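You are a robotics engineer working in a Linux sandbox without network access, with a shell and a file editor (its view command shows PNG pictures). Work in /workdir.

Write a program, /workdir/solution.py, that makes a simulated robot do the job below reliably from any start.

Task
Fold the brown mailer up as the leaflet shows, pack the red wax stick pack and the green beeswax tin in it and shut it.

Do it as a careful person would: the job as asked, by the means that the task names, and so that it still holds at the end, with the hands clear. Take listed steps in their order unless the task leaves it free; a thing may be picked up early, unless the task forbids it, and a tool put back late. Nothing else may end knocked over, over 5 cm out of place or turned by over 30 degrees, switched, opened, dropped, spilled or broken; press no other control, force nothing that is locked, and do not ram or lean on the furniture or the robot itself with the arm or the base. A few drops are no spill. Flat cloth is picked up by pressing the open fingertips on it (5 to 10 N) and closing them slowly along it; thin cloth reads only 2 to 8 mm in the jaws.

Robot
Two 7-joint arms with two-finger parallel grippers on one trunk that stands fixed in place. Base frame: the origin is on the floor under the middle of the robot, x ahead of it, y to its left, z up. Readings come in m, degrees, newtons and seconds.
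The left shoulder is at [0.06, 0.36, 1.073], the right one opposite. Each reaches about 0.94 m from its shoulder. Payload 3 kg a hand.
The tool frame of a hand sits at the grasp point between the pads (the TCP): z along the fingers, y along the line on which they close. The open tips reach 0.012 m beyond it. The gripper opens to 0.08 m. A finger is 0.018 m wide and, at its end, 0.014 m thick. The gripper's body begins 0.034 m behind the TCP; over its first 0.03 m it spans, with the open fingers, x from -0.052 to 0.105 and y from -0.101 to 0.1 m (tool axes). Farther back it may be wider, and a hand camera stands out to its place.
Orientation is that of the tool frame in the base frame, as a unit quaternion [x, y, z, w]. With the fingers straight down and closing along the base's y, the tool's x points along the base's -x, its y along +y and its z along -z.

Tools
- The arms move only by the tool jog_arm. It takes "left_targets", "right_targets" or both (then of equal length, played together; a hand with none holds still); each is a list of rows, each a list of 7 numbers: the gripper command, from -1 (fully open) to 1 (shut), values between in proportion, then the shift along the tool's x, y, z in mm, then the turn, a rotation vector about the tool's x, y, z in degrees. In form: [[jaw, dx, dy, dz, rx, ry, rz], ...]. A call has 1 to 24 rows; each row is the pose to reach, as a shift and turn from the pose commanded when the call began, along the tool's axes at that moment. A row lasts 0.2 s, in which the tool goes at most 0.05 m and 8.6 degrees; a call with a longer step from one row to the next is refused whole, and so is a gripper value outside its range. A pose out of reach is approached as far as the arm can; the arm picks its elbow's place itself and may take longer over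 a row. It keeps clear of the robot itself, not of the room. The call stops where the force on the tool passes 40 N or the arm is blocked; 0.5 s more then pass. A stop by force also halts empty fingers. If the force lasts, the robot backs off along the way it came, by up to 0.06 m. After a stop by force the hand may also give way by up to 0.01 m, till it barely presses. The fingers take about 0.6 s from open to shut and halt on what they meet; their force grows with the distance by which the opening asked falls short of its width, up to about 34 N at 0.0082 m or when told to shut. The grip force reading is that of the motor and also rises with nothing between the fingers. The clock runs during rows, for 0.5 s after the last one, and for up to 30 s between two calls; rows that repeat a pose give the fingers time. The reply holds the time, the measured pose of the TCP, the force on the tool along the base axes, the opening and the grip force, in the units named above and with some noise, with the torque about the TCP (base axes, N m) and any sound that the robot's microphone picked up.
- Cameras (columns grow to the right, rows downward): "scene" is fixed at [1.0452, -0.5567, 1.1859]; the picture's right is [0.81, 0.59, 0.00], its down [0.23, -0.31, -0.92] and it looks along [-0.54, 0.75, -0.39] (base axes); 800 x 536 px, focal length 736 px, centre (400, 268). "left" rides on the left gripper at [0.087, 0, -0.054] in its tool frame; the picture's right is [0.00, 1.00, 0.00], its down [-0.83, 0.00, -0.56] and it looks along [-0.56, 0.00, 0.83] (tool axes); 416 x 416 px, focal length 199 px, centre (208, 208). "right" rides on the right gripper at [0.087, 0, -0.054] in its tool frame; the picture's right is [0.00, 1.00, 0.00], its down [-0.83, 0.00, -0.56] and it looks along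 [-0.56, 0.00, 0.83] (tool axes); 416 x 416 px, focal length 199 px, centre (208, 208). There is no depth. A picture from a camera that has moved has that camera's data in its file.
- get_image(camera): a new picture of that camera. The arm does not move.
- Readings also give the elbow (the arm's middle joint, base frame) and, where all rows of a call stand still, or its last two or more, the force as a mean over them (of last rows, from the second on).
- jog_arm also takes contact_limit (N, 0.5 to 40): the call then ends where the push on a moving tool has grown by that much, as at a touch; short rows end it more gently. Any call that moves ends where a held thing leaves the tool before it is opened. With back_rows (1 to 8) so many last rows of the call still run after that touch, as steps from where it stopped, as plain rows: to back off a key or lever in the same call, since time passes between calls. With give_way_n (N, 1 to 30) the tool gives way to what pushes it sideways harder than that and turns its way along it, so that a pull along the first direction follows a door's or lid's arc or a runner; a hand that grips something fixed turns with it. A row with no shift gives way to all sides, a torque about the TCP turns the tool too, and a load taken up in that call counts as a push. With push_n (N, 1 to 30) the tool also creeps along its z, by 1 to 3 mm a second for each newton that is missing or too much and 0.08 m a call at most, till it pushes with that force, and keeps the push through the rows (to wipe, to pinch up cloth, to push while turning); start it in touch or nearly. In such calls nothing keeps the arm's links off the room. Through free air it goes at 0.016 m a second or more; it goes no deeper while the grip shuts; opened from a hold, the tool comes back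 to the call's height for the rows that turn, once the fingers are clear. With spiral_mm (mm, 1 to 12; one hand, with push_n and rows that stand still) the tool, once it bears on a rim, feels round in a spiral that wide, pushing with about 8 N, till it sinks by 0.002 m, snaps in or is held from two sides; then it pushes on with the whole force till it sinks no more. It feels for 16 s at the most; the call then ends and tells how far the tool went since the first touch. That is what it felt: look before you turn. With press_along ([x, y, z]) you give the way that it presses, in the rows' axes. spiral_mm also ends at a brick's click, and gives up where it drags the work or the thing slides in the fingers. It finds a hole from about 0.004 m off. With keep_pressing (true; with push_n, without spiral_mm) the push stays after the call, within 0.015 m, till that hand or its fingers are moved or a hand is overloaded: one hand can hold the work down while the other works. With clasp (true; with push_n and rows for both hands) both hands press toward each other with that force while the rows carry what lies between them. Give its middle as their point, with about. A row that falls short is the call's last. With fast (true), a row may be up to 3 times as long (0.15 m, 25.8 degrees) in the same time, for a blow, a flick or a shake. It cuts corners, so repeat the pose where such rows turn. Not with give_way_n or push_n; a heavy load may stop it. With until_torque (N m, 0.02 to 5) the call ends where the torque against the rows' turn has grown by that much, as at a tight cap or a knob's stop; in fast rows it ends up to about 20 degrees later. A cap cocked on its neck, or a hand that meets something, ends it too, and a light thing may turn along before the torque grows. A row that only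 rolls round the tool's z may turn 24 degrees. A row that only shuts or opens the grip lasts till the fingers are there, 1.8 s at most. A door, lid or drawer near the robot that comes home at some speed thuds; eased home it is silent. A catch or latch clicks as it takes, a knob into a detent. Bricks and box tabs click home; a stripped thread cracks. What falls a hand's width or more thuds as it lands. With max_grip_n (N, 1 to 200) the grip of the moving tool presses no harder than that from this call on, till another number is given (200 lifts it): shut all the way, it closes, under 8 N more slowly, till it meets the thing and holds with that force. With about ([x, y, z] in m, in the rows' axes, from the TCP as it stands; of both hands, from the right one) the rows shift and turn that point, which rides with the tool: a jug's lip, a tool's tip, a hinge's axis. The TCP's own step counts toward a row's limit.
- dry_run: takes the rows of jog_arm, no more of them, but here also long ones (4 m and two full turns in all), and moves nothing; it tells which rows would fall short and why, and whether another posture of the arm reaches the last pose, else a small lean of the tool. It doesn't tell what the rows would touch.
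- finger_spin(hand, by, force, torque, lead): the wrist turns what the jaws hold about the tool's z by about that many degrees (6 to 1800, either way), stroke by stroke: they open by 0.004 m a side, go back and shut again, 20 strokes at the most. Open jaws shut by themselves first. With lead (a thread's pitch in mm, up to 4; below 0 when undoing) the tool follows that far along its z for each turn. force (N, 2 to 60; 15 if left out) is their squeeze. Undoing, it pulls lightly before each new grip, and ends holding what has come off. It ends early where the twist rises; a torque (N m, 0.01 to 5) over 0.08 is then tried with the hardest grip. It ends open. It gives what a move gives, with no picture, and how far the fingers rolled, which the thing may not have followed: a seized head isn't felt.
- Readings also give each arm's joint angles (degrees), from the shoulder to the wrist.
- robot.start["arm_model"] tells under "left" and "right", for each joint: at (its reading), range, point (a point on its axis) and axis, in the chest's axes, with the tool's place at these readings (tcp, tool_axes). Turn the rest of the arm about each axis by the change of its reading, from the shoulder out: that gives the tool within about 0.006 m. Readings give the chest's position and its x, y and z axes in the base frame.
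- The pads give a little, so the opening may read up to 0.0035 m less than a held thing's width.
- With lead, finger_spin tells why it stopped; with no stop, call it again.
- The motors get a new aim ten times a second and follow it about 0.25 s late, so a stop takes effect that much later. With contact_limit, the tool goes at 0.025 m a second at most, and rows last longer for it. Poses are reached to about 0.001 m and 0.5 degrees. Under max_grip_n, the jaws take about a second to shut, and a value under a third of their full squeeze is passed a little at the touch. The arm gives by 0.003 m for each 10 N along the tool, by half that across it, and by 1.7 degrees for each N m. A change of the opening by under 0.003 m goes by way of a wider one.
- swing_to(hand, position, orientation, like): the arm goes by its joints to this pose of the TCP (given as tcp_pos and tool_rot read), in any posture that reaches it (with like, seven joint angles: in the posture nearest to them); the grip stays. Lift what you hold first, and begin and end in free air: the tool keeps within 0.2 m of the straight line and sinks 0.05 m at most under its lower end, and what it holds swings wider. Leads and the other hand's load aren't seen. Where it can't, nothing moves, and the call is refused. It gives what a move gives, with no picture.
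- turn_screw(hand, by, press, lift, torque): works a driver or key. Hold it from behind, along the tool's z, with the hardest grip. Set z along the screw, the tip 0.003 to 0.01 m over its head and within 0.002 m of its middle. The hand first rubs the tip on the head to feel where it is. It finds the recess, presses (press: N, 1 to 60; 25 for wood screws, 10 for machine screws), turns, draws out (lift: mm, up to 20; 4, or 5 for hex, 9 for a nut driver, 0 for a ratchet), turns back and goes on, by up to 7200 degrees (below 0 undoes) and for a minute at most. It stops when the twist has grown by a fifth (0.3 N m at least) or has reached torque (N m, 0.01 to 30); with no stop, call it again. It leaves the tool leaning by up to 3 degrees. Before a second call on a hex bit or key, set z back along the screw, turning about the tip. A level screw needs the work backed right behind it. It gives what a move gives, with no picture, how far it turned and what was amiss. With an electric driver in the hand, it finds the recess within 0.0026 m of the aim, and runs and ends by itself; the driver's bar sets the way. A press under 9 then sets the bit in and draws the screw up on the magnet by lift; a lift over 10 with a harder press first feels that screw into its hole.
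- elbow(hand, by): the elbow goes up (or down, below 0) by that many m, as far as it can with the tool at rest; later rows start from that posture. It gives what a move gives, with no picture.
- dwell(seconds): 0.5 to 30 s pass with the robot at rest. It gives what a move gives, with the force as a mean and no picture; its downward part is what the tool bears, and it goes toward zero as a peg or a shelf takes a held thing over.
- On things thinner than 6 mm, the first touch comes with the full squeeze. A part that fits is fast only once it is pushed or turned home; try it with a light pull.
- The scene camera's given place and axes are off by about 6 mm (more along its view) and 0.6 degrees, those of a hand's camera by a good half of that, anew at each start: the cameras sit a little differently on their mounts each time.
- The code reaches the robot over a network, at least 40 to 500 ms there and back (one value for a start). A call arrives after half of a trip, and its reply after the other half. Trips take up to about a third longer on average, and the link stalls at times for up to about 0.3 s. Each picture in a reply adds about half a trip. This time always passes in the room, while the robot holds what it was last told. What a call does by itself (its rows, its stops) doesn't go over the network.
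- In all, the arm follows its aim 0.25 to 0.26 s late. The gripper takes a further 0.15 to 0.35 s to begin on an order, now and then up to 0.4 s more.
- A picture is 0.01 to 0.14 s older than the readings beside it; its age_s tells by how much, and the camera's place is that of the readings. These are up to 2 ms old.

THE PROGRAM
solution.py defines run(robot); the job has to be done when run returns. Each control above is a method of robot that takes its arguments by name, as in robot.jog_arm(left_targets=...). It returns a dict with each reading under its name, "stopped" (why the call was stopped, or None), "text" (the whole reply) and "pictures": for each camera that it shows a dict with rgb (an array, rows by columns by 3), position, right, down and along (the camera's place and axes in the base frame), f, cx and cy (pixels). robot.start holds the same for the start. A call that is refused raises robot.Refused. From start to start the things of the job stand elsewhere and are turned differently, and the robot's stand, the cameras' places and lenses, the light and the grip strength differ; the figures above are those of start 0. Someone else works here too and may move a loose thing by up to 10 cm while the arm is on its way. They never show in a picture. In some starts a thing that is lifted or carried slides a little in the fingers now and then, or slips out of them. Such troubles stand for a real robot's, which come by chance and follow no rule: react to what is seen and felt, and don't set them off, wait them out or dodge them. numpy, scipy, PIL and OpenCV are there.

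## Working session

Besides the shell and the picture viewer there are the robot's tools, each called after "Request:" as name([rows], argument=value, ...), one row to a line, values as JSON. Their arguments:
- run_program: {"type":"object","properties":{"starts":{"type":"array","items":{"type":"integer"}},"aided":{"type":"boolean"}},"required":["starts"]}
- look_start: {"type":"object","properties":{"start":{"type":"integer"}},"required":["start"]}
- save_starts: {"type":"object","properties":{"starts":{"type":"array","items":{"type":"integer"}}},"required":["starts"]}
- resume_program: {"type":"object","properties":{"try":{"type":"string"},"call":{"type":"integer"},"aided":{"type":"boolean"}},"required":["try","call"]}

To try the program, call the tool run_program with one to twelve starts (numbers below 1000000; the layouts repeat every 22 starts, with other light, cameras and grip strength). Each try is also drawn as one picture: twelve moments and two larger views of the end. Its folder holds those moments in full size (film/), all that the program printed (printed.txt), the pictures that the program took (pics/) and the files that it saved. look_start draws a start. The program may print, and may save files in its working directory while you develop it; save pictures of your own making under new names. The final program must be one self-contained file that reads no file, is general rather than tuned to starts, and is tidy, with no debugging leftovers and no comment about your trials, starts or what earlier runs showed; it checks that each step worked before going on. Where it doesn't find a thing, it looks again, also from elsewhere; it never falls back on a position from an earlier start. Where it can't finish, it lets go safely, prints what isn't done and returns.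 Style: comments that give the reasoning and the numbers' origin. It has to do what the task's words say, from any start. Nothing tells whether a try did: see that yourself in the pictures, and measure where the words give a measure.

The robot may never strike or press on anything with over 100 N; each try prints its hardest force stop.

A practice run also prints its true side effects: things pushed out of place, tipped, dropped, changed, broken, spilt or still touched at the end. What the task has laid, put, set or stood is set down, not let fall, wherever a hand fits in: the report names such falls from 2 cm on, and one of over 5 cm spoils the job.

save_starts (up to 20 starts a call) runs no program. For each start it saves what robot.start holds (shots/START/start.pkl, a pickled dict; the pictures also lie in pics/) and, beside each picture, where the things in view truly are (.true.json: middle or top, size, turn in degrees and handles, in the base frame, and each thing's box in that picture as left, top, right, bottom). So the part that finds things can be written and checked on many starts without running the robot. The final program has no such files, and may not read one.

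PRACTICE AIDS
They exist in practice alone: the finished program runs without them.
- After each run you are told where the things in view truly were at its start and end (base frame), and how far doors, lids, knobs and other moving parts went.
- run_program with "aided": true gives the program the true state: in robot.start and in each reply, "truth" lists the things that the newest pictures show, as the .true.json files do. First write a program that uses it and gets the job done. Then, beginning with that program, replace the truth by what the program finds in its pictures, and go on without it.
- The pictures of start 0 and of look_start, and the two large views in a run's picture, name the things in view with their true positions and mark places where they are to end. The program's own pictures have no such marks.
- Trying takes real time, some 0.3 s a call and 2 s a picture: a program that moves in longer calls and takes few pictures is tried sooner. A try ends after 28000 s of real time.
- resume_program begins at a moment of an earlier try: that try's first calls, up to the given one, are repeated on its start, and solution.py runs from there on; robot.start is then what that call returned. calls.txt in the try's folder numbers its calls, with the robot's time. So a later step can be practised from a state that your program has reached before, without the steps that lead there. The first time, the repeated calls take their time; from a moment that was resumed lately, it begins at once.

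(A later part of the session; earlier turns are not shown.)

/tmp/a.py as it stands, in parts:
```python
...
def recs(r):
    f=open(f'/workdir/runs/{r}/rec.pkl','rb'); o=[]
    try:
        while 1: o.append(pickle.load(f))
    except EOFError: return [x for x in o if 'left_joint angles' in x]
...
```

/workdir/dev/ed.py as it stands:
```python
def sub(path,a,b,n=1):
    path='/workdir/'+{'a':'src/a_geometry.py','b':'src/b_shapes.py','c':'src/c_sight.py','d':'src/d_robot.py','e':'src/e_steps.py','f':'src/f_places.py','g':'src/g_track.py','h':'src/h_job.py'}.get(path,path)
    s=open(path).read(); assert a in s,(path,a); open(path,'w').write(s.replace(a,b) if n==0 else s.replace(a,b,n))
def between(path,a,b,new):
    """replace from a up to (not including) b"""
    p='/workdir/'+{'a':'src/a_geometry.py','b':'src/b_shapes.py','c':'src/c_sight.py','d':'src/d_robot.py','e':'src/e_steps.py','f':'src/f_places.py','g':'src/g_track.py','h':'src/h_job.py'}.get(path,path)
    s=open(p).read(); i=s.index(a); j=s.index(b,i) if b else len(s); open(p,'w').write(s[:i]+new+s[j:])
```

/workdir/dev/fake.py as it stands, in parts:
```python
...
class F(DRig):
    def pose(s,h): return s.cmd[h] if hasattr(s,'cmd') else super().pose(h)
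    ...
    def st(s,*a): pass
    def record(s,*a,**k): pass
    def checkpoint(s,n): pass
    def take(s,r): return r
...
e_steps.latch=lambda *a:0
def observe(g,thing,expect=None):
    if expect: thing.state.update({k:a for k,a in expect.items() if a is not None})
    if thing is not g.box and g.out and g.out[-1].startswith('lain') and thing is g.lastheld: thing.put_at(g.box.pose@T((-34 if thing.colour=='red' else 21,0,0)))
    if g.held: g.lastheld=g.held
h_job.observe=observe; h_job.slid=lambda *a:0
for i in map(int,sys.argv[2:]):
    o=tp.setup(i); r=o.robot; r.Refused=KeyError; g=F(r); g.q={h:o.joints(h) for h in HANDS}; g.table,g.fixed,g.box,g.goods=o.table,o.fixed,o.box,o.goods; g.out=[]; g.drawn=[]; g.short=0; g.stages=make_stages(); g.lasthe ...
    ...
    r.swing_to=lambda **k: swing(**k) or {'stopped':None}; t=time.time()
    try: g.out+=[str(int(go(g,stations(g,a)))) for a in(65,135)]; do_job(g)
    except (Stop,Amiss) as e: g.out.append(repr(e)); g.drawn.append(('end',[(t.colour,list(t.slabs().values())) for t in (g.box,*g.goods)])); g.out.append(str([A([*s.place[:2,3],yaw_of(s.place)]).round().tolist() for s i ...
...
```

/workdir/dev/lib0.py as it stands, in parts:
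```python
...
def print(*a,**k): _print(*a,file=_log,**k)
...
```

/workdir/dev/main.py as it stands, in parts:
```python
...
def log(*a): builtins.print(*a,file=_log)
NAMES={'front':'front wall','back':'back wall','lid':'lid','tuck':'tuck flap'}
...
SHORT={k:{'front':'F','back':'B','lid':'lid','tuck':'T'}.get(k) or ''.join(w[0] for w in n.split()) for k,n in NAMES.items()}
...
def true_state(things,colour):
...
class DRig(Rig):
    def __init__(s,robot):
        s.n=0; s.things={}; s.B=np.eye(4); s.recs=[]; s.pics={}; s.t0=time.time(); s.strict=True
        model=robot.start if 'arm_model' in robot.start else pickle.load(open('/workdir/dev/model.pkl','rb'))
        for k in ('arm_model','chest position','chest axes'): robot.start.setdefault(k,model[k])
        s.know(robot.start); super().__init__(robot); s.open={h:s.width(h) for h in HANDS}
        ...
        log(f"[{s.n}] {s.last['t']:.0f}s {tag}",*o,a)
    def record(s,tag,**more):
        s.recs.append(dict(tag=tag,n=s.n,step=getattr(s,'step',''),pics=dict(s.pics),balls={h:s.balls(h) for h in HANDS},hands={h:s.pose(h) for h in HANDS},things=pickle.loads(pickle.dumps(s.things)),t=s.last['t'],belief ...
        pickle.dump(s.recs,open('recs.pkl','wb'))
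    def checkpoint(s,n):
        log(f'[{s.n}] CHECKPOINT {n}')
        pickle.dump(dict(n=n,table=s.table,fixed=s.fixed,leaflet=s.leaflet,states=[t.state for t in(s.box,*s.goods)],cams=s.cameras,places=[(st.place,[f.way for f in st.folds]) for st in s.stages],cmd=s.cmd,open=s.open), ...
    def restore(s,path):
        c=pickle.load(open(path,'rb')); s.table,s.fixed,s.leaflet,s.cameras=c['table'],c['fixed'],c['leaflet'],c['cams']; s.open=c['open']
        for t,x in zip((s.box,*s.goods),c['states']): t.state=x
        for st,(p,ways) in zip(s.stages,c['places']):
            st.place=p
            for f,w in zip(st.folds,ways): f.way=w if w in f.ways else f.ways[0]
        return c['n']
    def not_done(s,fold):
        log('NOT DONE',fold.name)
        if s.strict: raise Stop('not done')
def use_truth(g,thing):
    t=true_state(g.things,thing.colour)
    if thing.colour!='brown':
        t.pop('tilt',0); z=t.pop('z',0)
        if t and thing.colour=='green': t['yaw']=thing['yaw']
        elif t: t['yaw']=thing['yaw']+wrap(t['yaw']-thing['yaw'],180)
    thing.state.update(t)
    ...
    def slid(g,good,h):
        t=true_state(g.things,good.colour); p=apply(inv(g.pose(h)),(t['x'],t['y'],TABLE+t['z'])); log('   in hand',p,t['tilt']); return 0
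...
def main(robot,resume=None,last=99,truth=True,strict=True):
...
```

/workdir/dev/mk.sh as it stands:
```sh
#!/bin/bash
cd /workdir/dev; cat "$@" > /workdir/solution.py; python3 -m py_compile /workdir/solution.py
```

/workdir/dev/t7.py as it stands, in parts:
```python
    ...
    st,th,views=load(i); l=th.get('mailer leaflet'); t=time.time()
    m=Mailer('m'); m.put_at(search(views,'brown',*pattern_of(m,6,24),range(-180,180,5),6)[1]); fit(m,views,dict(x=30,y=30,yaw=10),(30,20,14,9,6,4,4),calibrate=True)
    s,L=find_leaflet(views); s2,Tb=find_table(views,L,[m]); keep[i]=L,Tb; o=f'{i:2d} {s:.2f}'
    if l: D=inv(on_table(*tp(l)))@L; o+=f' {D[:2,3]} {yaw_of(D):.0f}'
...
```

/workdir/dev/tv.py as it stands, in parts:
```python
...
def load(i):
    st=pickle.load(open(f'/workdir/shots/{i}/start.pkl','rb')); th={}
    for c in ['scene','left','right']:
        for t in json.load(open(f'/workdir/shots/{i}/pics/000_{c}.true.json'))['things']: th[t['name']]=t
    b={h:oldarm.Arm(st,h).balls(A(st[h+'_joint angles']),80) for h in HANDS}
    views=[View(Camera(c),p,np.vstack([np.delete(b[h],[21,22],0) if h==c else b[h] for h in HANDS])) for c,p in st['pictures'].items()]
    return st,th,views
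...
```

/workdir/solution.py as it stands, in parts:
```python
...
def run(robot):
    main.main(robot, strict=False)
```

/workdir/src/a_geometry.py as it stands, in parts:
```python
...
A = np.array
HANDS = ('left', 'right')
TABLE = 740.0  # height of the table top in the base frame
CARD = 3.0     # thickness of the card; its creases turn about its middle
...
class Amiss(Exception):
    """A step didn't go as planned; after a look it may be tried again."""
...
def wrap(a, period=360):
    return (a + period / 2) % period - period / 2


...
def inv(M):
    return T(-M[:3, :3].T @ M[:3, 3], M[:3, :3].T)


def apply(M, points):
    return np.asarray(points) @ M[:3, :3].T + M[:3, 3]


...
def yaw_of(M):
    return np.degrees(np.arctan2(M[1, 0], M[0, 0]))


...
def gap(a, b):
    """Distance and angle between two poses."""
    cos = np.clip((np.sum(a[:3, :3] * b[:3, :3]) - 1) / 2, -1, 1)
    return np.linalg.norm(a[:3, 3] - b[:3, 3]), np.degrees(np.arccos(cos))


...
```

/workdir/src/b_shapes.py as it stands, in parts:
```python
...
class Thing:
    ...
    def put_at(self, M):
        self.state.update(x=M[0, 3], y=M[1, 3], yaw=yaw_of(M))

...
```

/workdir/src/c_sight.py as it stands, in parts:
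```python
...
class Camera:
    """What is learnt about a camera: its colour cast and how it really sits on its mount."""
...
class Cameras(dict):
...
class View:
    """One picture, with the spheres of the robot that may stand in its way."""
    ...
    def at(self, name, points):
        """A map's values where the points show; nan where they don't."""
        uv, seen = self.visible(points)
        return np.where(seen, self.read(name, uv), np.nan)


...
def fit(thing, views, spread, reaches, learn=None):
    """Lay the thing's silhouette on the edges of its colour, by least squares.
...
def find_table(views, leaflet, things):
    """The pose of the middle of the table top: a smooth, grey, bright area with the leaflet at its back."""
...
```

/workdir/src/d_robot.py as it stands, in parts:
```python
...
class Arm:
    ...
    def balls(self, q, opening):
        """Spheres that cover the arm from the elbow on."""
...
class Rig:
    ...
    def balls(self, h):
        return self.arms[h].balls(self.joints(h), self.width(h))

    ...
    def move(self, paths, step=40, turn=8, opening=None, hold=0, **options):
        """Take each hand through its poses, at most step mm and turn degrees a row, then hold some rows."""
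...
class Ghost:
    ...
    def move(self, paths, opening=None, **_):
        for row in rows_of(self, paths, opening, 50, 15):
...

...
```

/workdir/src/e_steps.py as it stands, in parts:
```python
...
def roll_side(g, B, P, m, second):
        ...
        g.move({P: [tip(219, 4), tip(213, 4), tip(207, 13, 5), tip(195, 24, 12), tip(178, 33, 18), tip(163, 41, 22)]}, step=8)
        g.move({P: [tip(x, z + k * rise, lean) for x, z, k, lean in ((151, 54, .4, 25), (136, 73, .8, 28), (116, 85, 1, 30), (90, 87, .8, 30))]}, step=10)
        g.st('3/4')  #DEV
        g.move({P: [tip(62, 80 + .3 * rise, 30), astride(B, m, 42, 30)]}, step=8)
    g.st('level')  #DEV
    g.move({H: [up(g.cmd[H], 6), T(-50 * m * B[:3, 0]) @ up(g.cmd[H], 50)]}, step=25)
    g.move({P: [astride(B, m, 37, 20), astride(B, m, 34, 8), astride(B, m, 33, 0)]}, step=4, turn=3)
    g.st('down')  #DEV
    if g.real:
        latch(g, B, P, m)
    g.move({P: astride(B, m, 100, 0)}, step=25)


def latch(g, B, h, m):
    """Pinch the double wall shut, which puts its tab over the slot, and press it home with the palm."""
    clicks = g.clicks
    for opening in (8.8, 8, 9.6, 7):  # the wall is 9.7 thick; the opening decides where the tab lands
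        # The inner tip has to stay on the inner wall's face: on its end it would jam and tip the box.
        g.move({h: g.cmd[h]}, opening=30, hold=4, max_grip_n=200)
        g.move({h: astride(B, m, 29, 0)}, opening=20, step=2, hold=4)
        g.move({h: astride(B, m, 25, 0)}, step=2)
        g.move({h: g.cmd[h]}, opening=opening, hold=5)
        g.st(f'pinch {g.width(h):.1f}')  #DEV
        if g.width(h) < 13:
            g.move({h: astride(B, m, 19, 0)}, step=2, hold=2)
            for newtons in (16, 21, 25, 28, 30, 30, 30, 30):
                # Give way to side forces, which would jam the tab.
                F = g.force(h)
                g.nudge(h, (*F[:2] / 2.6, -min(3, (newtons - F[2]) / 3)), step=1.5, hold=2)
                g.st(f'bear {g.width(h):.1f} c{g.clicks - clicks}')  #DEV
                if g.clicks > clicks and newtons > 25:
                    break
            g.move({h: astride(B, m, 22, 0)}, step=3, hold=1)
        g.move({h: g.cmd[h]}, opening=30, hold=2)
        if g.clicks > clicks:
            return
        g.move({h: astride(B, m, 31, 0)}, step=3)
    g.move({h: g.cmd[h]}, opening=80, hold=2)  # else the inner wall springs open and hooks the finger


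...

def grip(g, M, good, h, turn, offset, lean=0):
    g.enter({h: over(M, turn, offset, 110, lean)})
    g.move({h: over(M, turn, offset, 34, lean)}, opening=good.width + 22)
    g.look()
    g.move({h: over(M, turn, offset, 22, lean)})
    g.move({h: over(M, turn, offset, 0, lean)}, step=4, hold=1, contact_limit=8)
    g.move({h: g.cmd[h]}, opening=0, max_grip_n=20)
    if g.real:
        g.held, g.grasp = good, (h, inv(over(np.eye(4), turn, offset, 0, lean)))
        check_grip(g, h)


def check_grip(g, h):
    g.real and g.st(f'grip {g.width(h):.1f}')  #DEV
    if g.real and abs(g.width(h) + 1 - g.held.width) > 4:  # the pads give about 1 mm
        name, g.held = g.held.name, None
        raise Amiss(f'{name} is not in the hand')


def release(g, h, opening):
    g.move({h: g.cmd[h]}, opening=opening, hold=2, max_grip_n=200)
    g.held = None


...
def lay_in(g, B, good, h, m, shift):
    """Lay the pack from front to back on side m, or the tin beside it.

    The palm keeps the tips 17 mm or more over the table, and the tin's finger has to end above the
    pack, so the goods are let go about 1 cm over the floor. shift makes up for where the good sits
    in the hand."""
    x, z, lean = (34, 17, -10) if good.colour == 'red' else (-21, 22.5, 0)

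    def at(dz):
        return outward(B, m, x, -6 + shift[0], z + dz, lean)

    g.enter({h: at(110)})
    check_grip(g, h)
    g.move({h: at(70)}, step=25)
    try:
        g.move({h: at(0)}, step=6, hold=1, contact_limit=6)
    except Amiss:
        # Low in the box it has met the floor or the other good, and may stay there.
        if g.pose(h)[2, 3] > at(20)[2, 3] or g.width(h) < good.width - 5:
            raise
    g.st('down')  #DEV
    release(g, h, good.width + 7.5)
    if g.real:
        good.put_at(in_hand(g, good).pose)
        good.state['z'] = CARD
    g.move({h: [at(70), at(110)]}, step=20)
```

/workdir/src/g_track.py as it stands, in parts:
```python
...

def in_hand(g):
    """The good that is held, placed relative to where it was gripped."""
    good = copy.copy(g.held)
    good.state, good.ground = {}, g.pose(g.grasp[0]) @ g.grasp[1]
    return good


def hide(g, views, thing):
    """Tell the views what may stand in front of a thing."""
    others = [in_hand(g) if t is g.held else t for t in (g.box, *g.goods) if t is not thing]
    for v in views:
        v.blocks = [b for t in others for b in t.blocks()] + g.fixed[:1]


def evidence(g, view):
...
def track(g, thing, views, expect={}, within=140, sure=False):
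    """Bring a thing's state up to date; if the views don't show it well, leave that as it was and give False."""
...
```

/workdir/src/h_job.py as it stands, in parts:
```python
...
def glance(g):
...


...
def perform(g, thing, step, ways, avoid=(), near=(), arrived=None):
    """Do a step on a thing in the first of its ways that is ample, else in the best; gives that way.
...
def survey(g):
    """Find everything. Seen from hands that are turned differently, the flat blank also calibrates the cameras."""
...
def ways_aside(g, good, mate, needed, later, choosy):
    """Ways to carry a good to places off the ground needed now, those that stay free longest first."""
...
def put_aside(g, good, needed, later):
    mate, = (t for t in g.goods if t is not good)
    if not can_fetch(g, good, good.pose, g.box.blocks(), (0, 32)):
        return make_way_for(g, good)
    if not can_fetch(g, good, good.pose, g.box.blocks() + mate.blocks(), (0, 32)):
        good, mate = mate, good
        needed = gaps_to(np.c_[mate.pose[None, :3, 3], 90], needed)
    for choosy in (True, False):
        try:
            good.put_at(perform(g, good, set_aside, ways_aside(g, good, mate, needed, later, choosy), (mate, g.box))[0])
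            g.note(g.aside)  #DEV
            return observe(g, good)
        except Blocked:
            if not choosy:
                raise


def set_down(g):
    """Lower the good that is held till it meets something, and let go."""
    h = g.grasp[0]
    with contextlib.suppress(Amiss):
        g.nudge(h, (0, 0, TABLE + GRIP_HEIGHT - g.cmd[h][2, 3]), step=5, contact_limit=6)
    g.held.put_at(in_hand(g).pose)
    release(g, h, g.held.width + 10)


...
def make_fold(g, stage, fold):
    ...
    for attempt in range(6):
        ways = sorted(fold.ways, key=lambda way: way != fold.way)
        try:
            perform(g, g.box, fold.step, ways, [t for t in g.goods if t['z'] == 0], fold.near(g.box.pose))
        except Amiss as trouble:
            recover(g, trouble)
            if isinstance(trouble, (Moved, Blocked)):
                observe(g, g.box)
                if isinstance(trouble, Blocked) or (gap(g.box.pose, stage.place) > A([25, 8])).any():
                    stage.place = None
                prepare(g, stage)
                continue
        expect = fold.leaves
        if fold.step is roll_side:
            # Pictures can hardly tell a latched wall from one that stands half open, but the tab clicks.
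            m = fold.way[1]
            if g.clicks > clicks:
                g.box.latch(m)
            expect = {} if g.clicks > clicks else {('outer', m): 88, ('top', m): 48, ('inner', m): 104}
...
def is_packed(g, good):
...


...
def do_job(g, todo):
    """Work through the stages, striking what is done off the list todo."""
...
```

```bash
cd /workdir/dev; python3 - <<'E'
from ed import *
between('g','def in_hand(g):','def hide(','')
sub('e','''def grip(g, M, good''','''def in_hand(g):
    """The good that is held, placed relative to where it was gripped."""
    good = copy.copy(g.held)
    good.state, good.ground = {}, g.pose(g.grasp[0]) @ g.grasp[1]
    return good


def out_of_hand(g):
    """Note that the good has left the hand; it will be sought under it."""
    g.held.put_at(in_hand(g).pose)
    g.held = None


def grip(g, M, good''')
sub('e','''        name, g.held = g.held.name, None
        raise Amiss(f'{name} is not in the hand')''','''        out_of_hand(g)
        raise Amiss('the hand has no hold on it')''')
sub('e','''max_grip_n=200)
    g.held = None
''','''max_grip_n=200)
    if g.real:
        out_of_hand(g)
''')
sub('e','''    if g.real:
        good.put_at(in_hand(g, good).pose)
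        good.state['z'] = CARD
    g.move({h: [at(70), at(110)]}''','''    g.move({h: [at(70), at(110)]}''')
sub('h','''    g.held.put_at(in_hand(g).pose)
    release(''','''    release(''')
sub('h','''            g.held.put_at(in_hand(g).pose)
            g.held = None
''','''            out_of_hand(g)
''')
sub('h','''                if isinstance(trouble, Blocked) or (gap(g.box.pose, stage.place) > A([25, 8])).any():
                    stage.place = None
''','''                stage.place = None
''')
sub('h','''                observe(g, good)
                if is_packed(g, good):
                    good.state['z'] = CARD
                    return
                good.state['z'] = 0
''','''                good.state['z'] = CARD * is_packed(g, good)
                observe(g, good)
                good.state['z'] = CARD * is_packed(g, good)
                if is_packed(g, good):
                    return
''')
sub('h','''            good.put_at(perform(g, good, set_aside, ways_aside(g, good, mate, needed, later, choosy), (mate, g.box))[0])
''','''            perform(g, good, set_aside, ways_aside(g, good, mate, needed, later, choosy), (mate, g.box))
''')
between('dev/main.py',"    def record(s,tag","    def checkpoint(s,n)",'''    def record(s,tag,**more):
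        s.recs.append(dict(tag=tag,n=s.n,step=getattr(s,'step',''),pics=dict(s.pics),balls={h:s.balls(h) for h in HANDS},hands={h:s.pose(h) for h in HANDS},things=pickle.loads(pickle.dumps(s.things)),t=s.last['t'],belief={t.colour:dict(t.state) for t in(s.box,*s.goods)},latched=s.box.latched,errors={k:c.error.copy() for k,c in s.cameras.items()},table=s.table,fixed=s.fixed,held=s.held and s.held.colour,grasp=s.grasp,tracks=[],**more))
        pickle.dump(s.recs,open('recs.pkl','wb'))
    def tracked(s,t,found,expect,sure):
        s.recs[-1]['tracks'].append((t.colour,found,expect,sure,dict(t.state),s.quality)); tr=copy.copy(t); tr.state=true_state(s.things,t.colour); e=''; big=False
        if tr.state:
            D=inv(tr.pose)@t.pose; big=np.hypot(*D[:2,3])>4 and found
            e=f"err({D[0,3]:.1f},{D[1,3]:.1f},{wrap(yaw_of(D),180)*(t.colour!='green'):.1f})"
            if t is s.box: e+=''.join(f" {SHORT.get(k,k)}{t[k]:.0f}/{tr[k]:.0f}" for k in [*NAMES,'tilt'] if abs(t[k]-tr[k])>(4 if k in('front','back','tilt') else 12) or k in expect)
        else: e=f"at({t['x']:.0f},{t['y']:.0f},{t['yaw']:.0f})"+''.join(f" {SHORT.get(k,k)}{t[k]:.0f}" for k in expect)
        if big or not sure: log(f"  <{len(s.recs)-1}> see {t.colour} {'' if found else 'LOST '}q{s.quality[0]:.2f},{s.quality[1]}{' moved'*s.quality[2]} {e}{' BIG'*int(big)}")
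    def skip(s,fold):
        n=[f for st in s.stages for f in st.folds].index(fold)
        if n<s.first or n>=s.stop_at: return True
        s.checkpoint(n)
    def failed(s,e): log('GAVE UP',repr(e)[:300] if isinstance(e,(Stop,Amiss)) else traceback.format_exc())
''')
sub('dev/main.py',"cmd=s.cmd,open=s.open),open(","cmd=s.cmd,open=s.open,latched=s.box.latched),open(")
sub('dev/main.py',"s.open=c['open']","s.open=c['open']; s.box.latched=c['latched']")
sub('dev/main.py',"s.strict=True\n","s.strict=False; s.first=0; s.stop_at=99\n")
between('dev/main.py',"def use_truth(",None,'''def main(robot,resume=None,last=99,strict=False):
    g=DRig(robot); g.strict=strict; g.stop_at=last; h_job.Rig=lambda r:g; survey=h_job.survey
    def begin(g):
        if resume: g.first=g.restore(resume); h_job.observe(g,g.box)
        else: g.pics=dict.fromkeys(g.cameras,0); g.record('start'); survey(g)
    def slid_(g,views):
        d=slid(g,views); t=true_state(g.things,g.held.colour); log(f'   slid {d:.1f}',A(g.quality),t and apply(inv(in_hand(g).pose),(t['x'],t['y'],TABLE+t['z']))); return d
    h_job.survey=begin; h_job.slid=slid_; h_job.run(robot); glance(g); g.st('END')
    log(f'real {time.time()-g.t0:.0f} cpu {time.process_time():.0f}')
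''')
between('dev/fake.py',"def observe(g,thing","for i in map(int",'''def track(g,thing,views,expect={},**k):
    thing.state.update(expect); return True
def latch(g,*a): g.clicks+=1
h_job.track=track; h_job.slid=lambda *a:0; h_job.glance=lambda g:[]; h_job.survey=lambda g:0; e_steps.latch=latch
''')
sub('dev/fake.py',"; do_job(g)","; do_job(g,[f for s in g.stages for f in s.folds]+list(g.goods))")
sub('dev/t7.py',"fit(m,views,dict(x=30,y=30,yaw=10),(30,20,14,9,6,4,4),calibrate=True)","fit(m,views,dict(x=30,y=30,yaw=10),(30,20,14,9,6,4,4),CAMS[0])")
sub('dev/t7.py',"s2,Tb=find_table(views,L,[m])","s2,Tb=0,find_table(views,L,[m])")
E
cat tv.py tp.py; cat > build.py <<'E'
"""Concatenate the sources into the self-contained program."""
import glob,sys,re
s=''.join(''.join(l for l in open(f) if '#DEV' not in l) for f in sorted(glob.glob('/workdir/src/[a-h]_*.py')))
s=re.sub(r'\n{4,}','\n\n\n',s)
compile(s,'solution.py','exec'); open(sys.argv[1] if len(sys.argv)>1 else '/workdir/solution.py','w').write(s); print(s.count('\n'),'lines')
E
python3 build.py /tmp/sol.py; python3 -m pyflakes /tmp/sol.py 2>&1 | head
```

```text
import sys,pickle,json,time; sys.path.insert(0,'/workdir/src')
from c_sight import *
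import arm as oldarm
np.set_printoptions(precision=1,suppress=True,linewidth=180)
def load(i):
    st=pickle.load(open(f'/workdir/shots/{i}/start.pkl','rb')); th={}
    for c in ['scene','left','right']:
        for t in json.load(open(f'/workdir/shots/{i}/pics/000_{c}.true.json'))['things']: th[t['name']]=t
    b={h:oldarm.Arm(st,h).balls(A(st[h+'_joint angles']),80) for h in HANDS}
    views=[View(Camera(c),p,np.vstack([np.delete(b[h],[21,22],0) if h==c else b[h] for h in HANDS])) for c,p in st['pictures'].items()]
    return st,th,views
def tp(t): return A([t['centre'][0]*1000,t['centre'][1]*1000,t['yaw']])
def st3(m): return A([m['x'],m['y'],m['yaw']])
def overlay(v,pic,things):
    im=np.ascontiguousarray(pic['rgb'][...,::-1])
    for m in things:
        _,_,uv,n=contour(v,list(m.slabs().values()),8); miss=colour_step(v,m.colour,uv,n,4)
        for p,e in zip(uv,miss): cv2.circle(im,tuple(np.round(p*8).astype(int)),8,(0,255,0) if abs(e)<1.5 else (0,0,255),-1,shift=3)
    return im
if __name__=='__main__':
  for i in range(22):
    st,th,views=load(i); m=Mailer('m'); t=time.time()
    s=search(m,views,3,range(-180,180,5),6); e0=st3(m)-tp(th['brown mailer'])
    fit(m,views,dict(x=30,y=30,yaw=10),(20,12)); q=fit(m,views,dict(x=30,y=30,yaw=10),calibrate=True); e=st3(m)-tp(th['brown mailer']); o=f'{i:2d} {s:.2f} {e0} {q[0]:.2f} {q[1]} {e}'
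    for g,n in zip(make_goods(),('red wax stick pack','green beeswax tin')):
        s=search(g,views,g.height-3,range(0,180,10) if g.colour=='red' else [0],3); q=fit(g,views,dict(x=20,y=20,**({'yaw':15} if g.colour=='red' else {})),(8,6,4,4)); e=st3(g)-tp(th[n]); e[2]=wrap(e[2],180)*(g.colour=='red'); o+=f' | {s:.2f} {q[0]:.2f} {q[1]} {e}'
    print(o,f'{time.time()-t:.1f}s')
import sys,pickle,json,time; sys.path.insert(0,'/workdir/src')
from f_places import *
np.set_printoptions(precision=0,suppress=True,linewidth=180)
tables=pickle.load(open('/workdir/dev/tables.pkl','rb'))
class R: pass
def setup(i):
    r=R(); r.start=pickle.load(open(f'/workdir/shots/{i}/start.pkl','rb')); th={}
    for c in ['scene','left','right']:
        for t in json.load(open(f'/workdir/shots/{i}/pics/000_{c}.true.json'))['things']: th[t['name']]=t
    g=Rig(r); L,g.table=tables[i]; g.fixed=fence(L,g.table); g.lines=[]; g.note=lambda *a: g.lines.append(' '.join(map(str,a)).strip())
    for t,n in zip((g.box,*g.goods),('brown mailer','red wax stick pack','green beeswax tin')): t.put_at(on_table(*A(th[n]['centre'][:2])*1000,th[n]['yaw']))
    return g
if __name__=='__main__':
  for i in map(int,sys.argv[2:]):
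    g=setup(i); here=g.box.pose; o=f'{i:2d}'; t=time.time()
    for st in make_stages():
        g.lines=[]; b=find_place(g,st,here); same=st.place is here; here=st.place
        o+=f" | {b:.0f} {'=' if same else A([*here[:2,3],yaw_of(here)])} n{len(g.lines)-1}"
        if sys.argv[1]=='v': print(*g.lines,sep='; ')
    print(' '.join(o.split()),f'{time.time()-t:.0f}s',flush=True)
2289 lines
python3.13: No module named pyflakes
```

```bash
cd /workdir/dev; python3 - <<'E'
from ed import *
sub('dev/tv.py',"    views=[View(Camera(c),p,","    CAMS[0]=Cameras()\n    views=[View(CAMS[0][c],p,")
sub('dev/tv.py',"def load(i):","CAMS=[None]\ndef load(i):")
E
export OMP_NUM_THREADS=1 OPENBLAS_NUM_THREADS=1; (python3 t7.py > /tmp/t7.txt 2>&1 &) ; time python3 fake.py q 7 2>&1 | tail; sleep 45; cat /tmp/t7.txt
```

```text
7 1 1 stfr25 seas17 r(35,16,132,31) seas22 g(20,20,25,126) drbyfr22* stba27 raba22 crba21 drbyfr22* crfr23 foea19 foea22 foea11 foea6 sqwa29 rosi14 rosi29 drbysi17* piup17 lain14 piup17 lain14 fowi14 fowi14 shli50 short 0 33s
real	0m33.520s
user	0m32.877s
sys	0m0.164s
```

```bash
sleep 100; cat /tmp/t7.txt
```

```text
 0 0.46 [ -3.6 -63.6] -2 | 0.00 [677. 106.] -45 leaf [-28. 142.] 0 3s [-1. -1. -0.]
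 1 0.45 | 0.00 [ 703. -153.] -90 leaf [ 17. 159.] -2 3s [-1. -1.  0.]
 2 0.43 [  1.4 -61.6] 1 | 0.00 [644.  67.] -45 leaf [-57. 153.] 3 3s [-2.  1. -0.]
 3 0.43 | 0.00 [656. 158.] -45 leaf [ 85. 198.] -1 4s [ 1.  3. -0.]
 4 0.46 | 0.00 [715. 137.] -45 leaf [ 95. 152.] -1 3s [ 2. -2. -0.]
 5 0.44 [ -2.1 -66.5] -1 | 0.00 [676.  32.] -45 leaf [-21. 145.] 2 3s [-3. -3. -0.]
 6 0.44 [ -1.3 -63.8] -0 | 0.00 [641.  71.] -45 leaf [-29. 143.] 5 3s [-3.  1. -0.]
 7 0.44 [ -0.9 -63. ] -1 | 0.00 [604. 108.] -45 leaf [-21. 143.] 3 4s [-2.  1.  0.]
 8 0.43 [  8.6 -60.1] 1 | 0.00 [696.  57.] -45 leaf [ 49. 172.] 5 4s [ 0. -0. -0.]
 9 0.42 | 0.00 [712.  72.] -45 leaf [  7. 157.] -3 4s [2. 0. 0.]
10 0.45 | 0.00 [643. 139.] -45 leaf [ 53. 149.] -3 3s [ 0. -2. -0.]
11 0.43 [  2.2 -62. ] -2 | 0.00 [606. -56.] -90 leaf [ 42. 148.] -5 4s [-0. -1. -0.]
12 0.44 | 0.00 [675.  36.] -45 leaf [ 38. 153.] -1 5s [-3.  2. -0.]
13 0.39 [  1.9 -65. ] -0 | 0.00 [602. -54.] -90 leaf [ 86. 148.] 1 5s [-2. -2.  0.]
14 0.44 | 0.00 [ 653. -103.] -90 leaf [-33. 157.] -5 5s [-1.  1.  0.]
15 0.44 | 0.00 [585. -55.] -90 leaf [-23. 173.] 1 4s [-1. -0. -0.]
16 0.44 [  2.2 -62.2] -1 | 0.00 [641.  70.] -45 leaf [-21. 152.] -3 4s [-1. -1.  0.]
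17 0.45 [  7.  -58.5] -1 | 0.00 [750. -37.] -45 leaf [-24. 153.] -3 4s [1. 0. 0.]
18 0.42 [  6. -60.] 0 | 0.00 [696.  49.] -45 leaf [-23. 184.] -1 4s [-3. -1.  0.]
19 0.45 [ -4.2 -62.2] -1 | 0.00 [678.  36.] -46 leaf [ 35. 157.] 0 4s [-0.  5. -1.]
20 0.37 [  5.3 -63. ] -2 | 0.00 [ 671. -178.] -135 leaf [ 84. 147.] -1 3s [-2.  2.  0.]
21 0.46 [ -1.1 -60. ] -1 | 0.00 [ 556. -107.] -90 leaf [ 61. 156.] 1 3s [2. 1. 0.]
```

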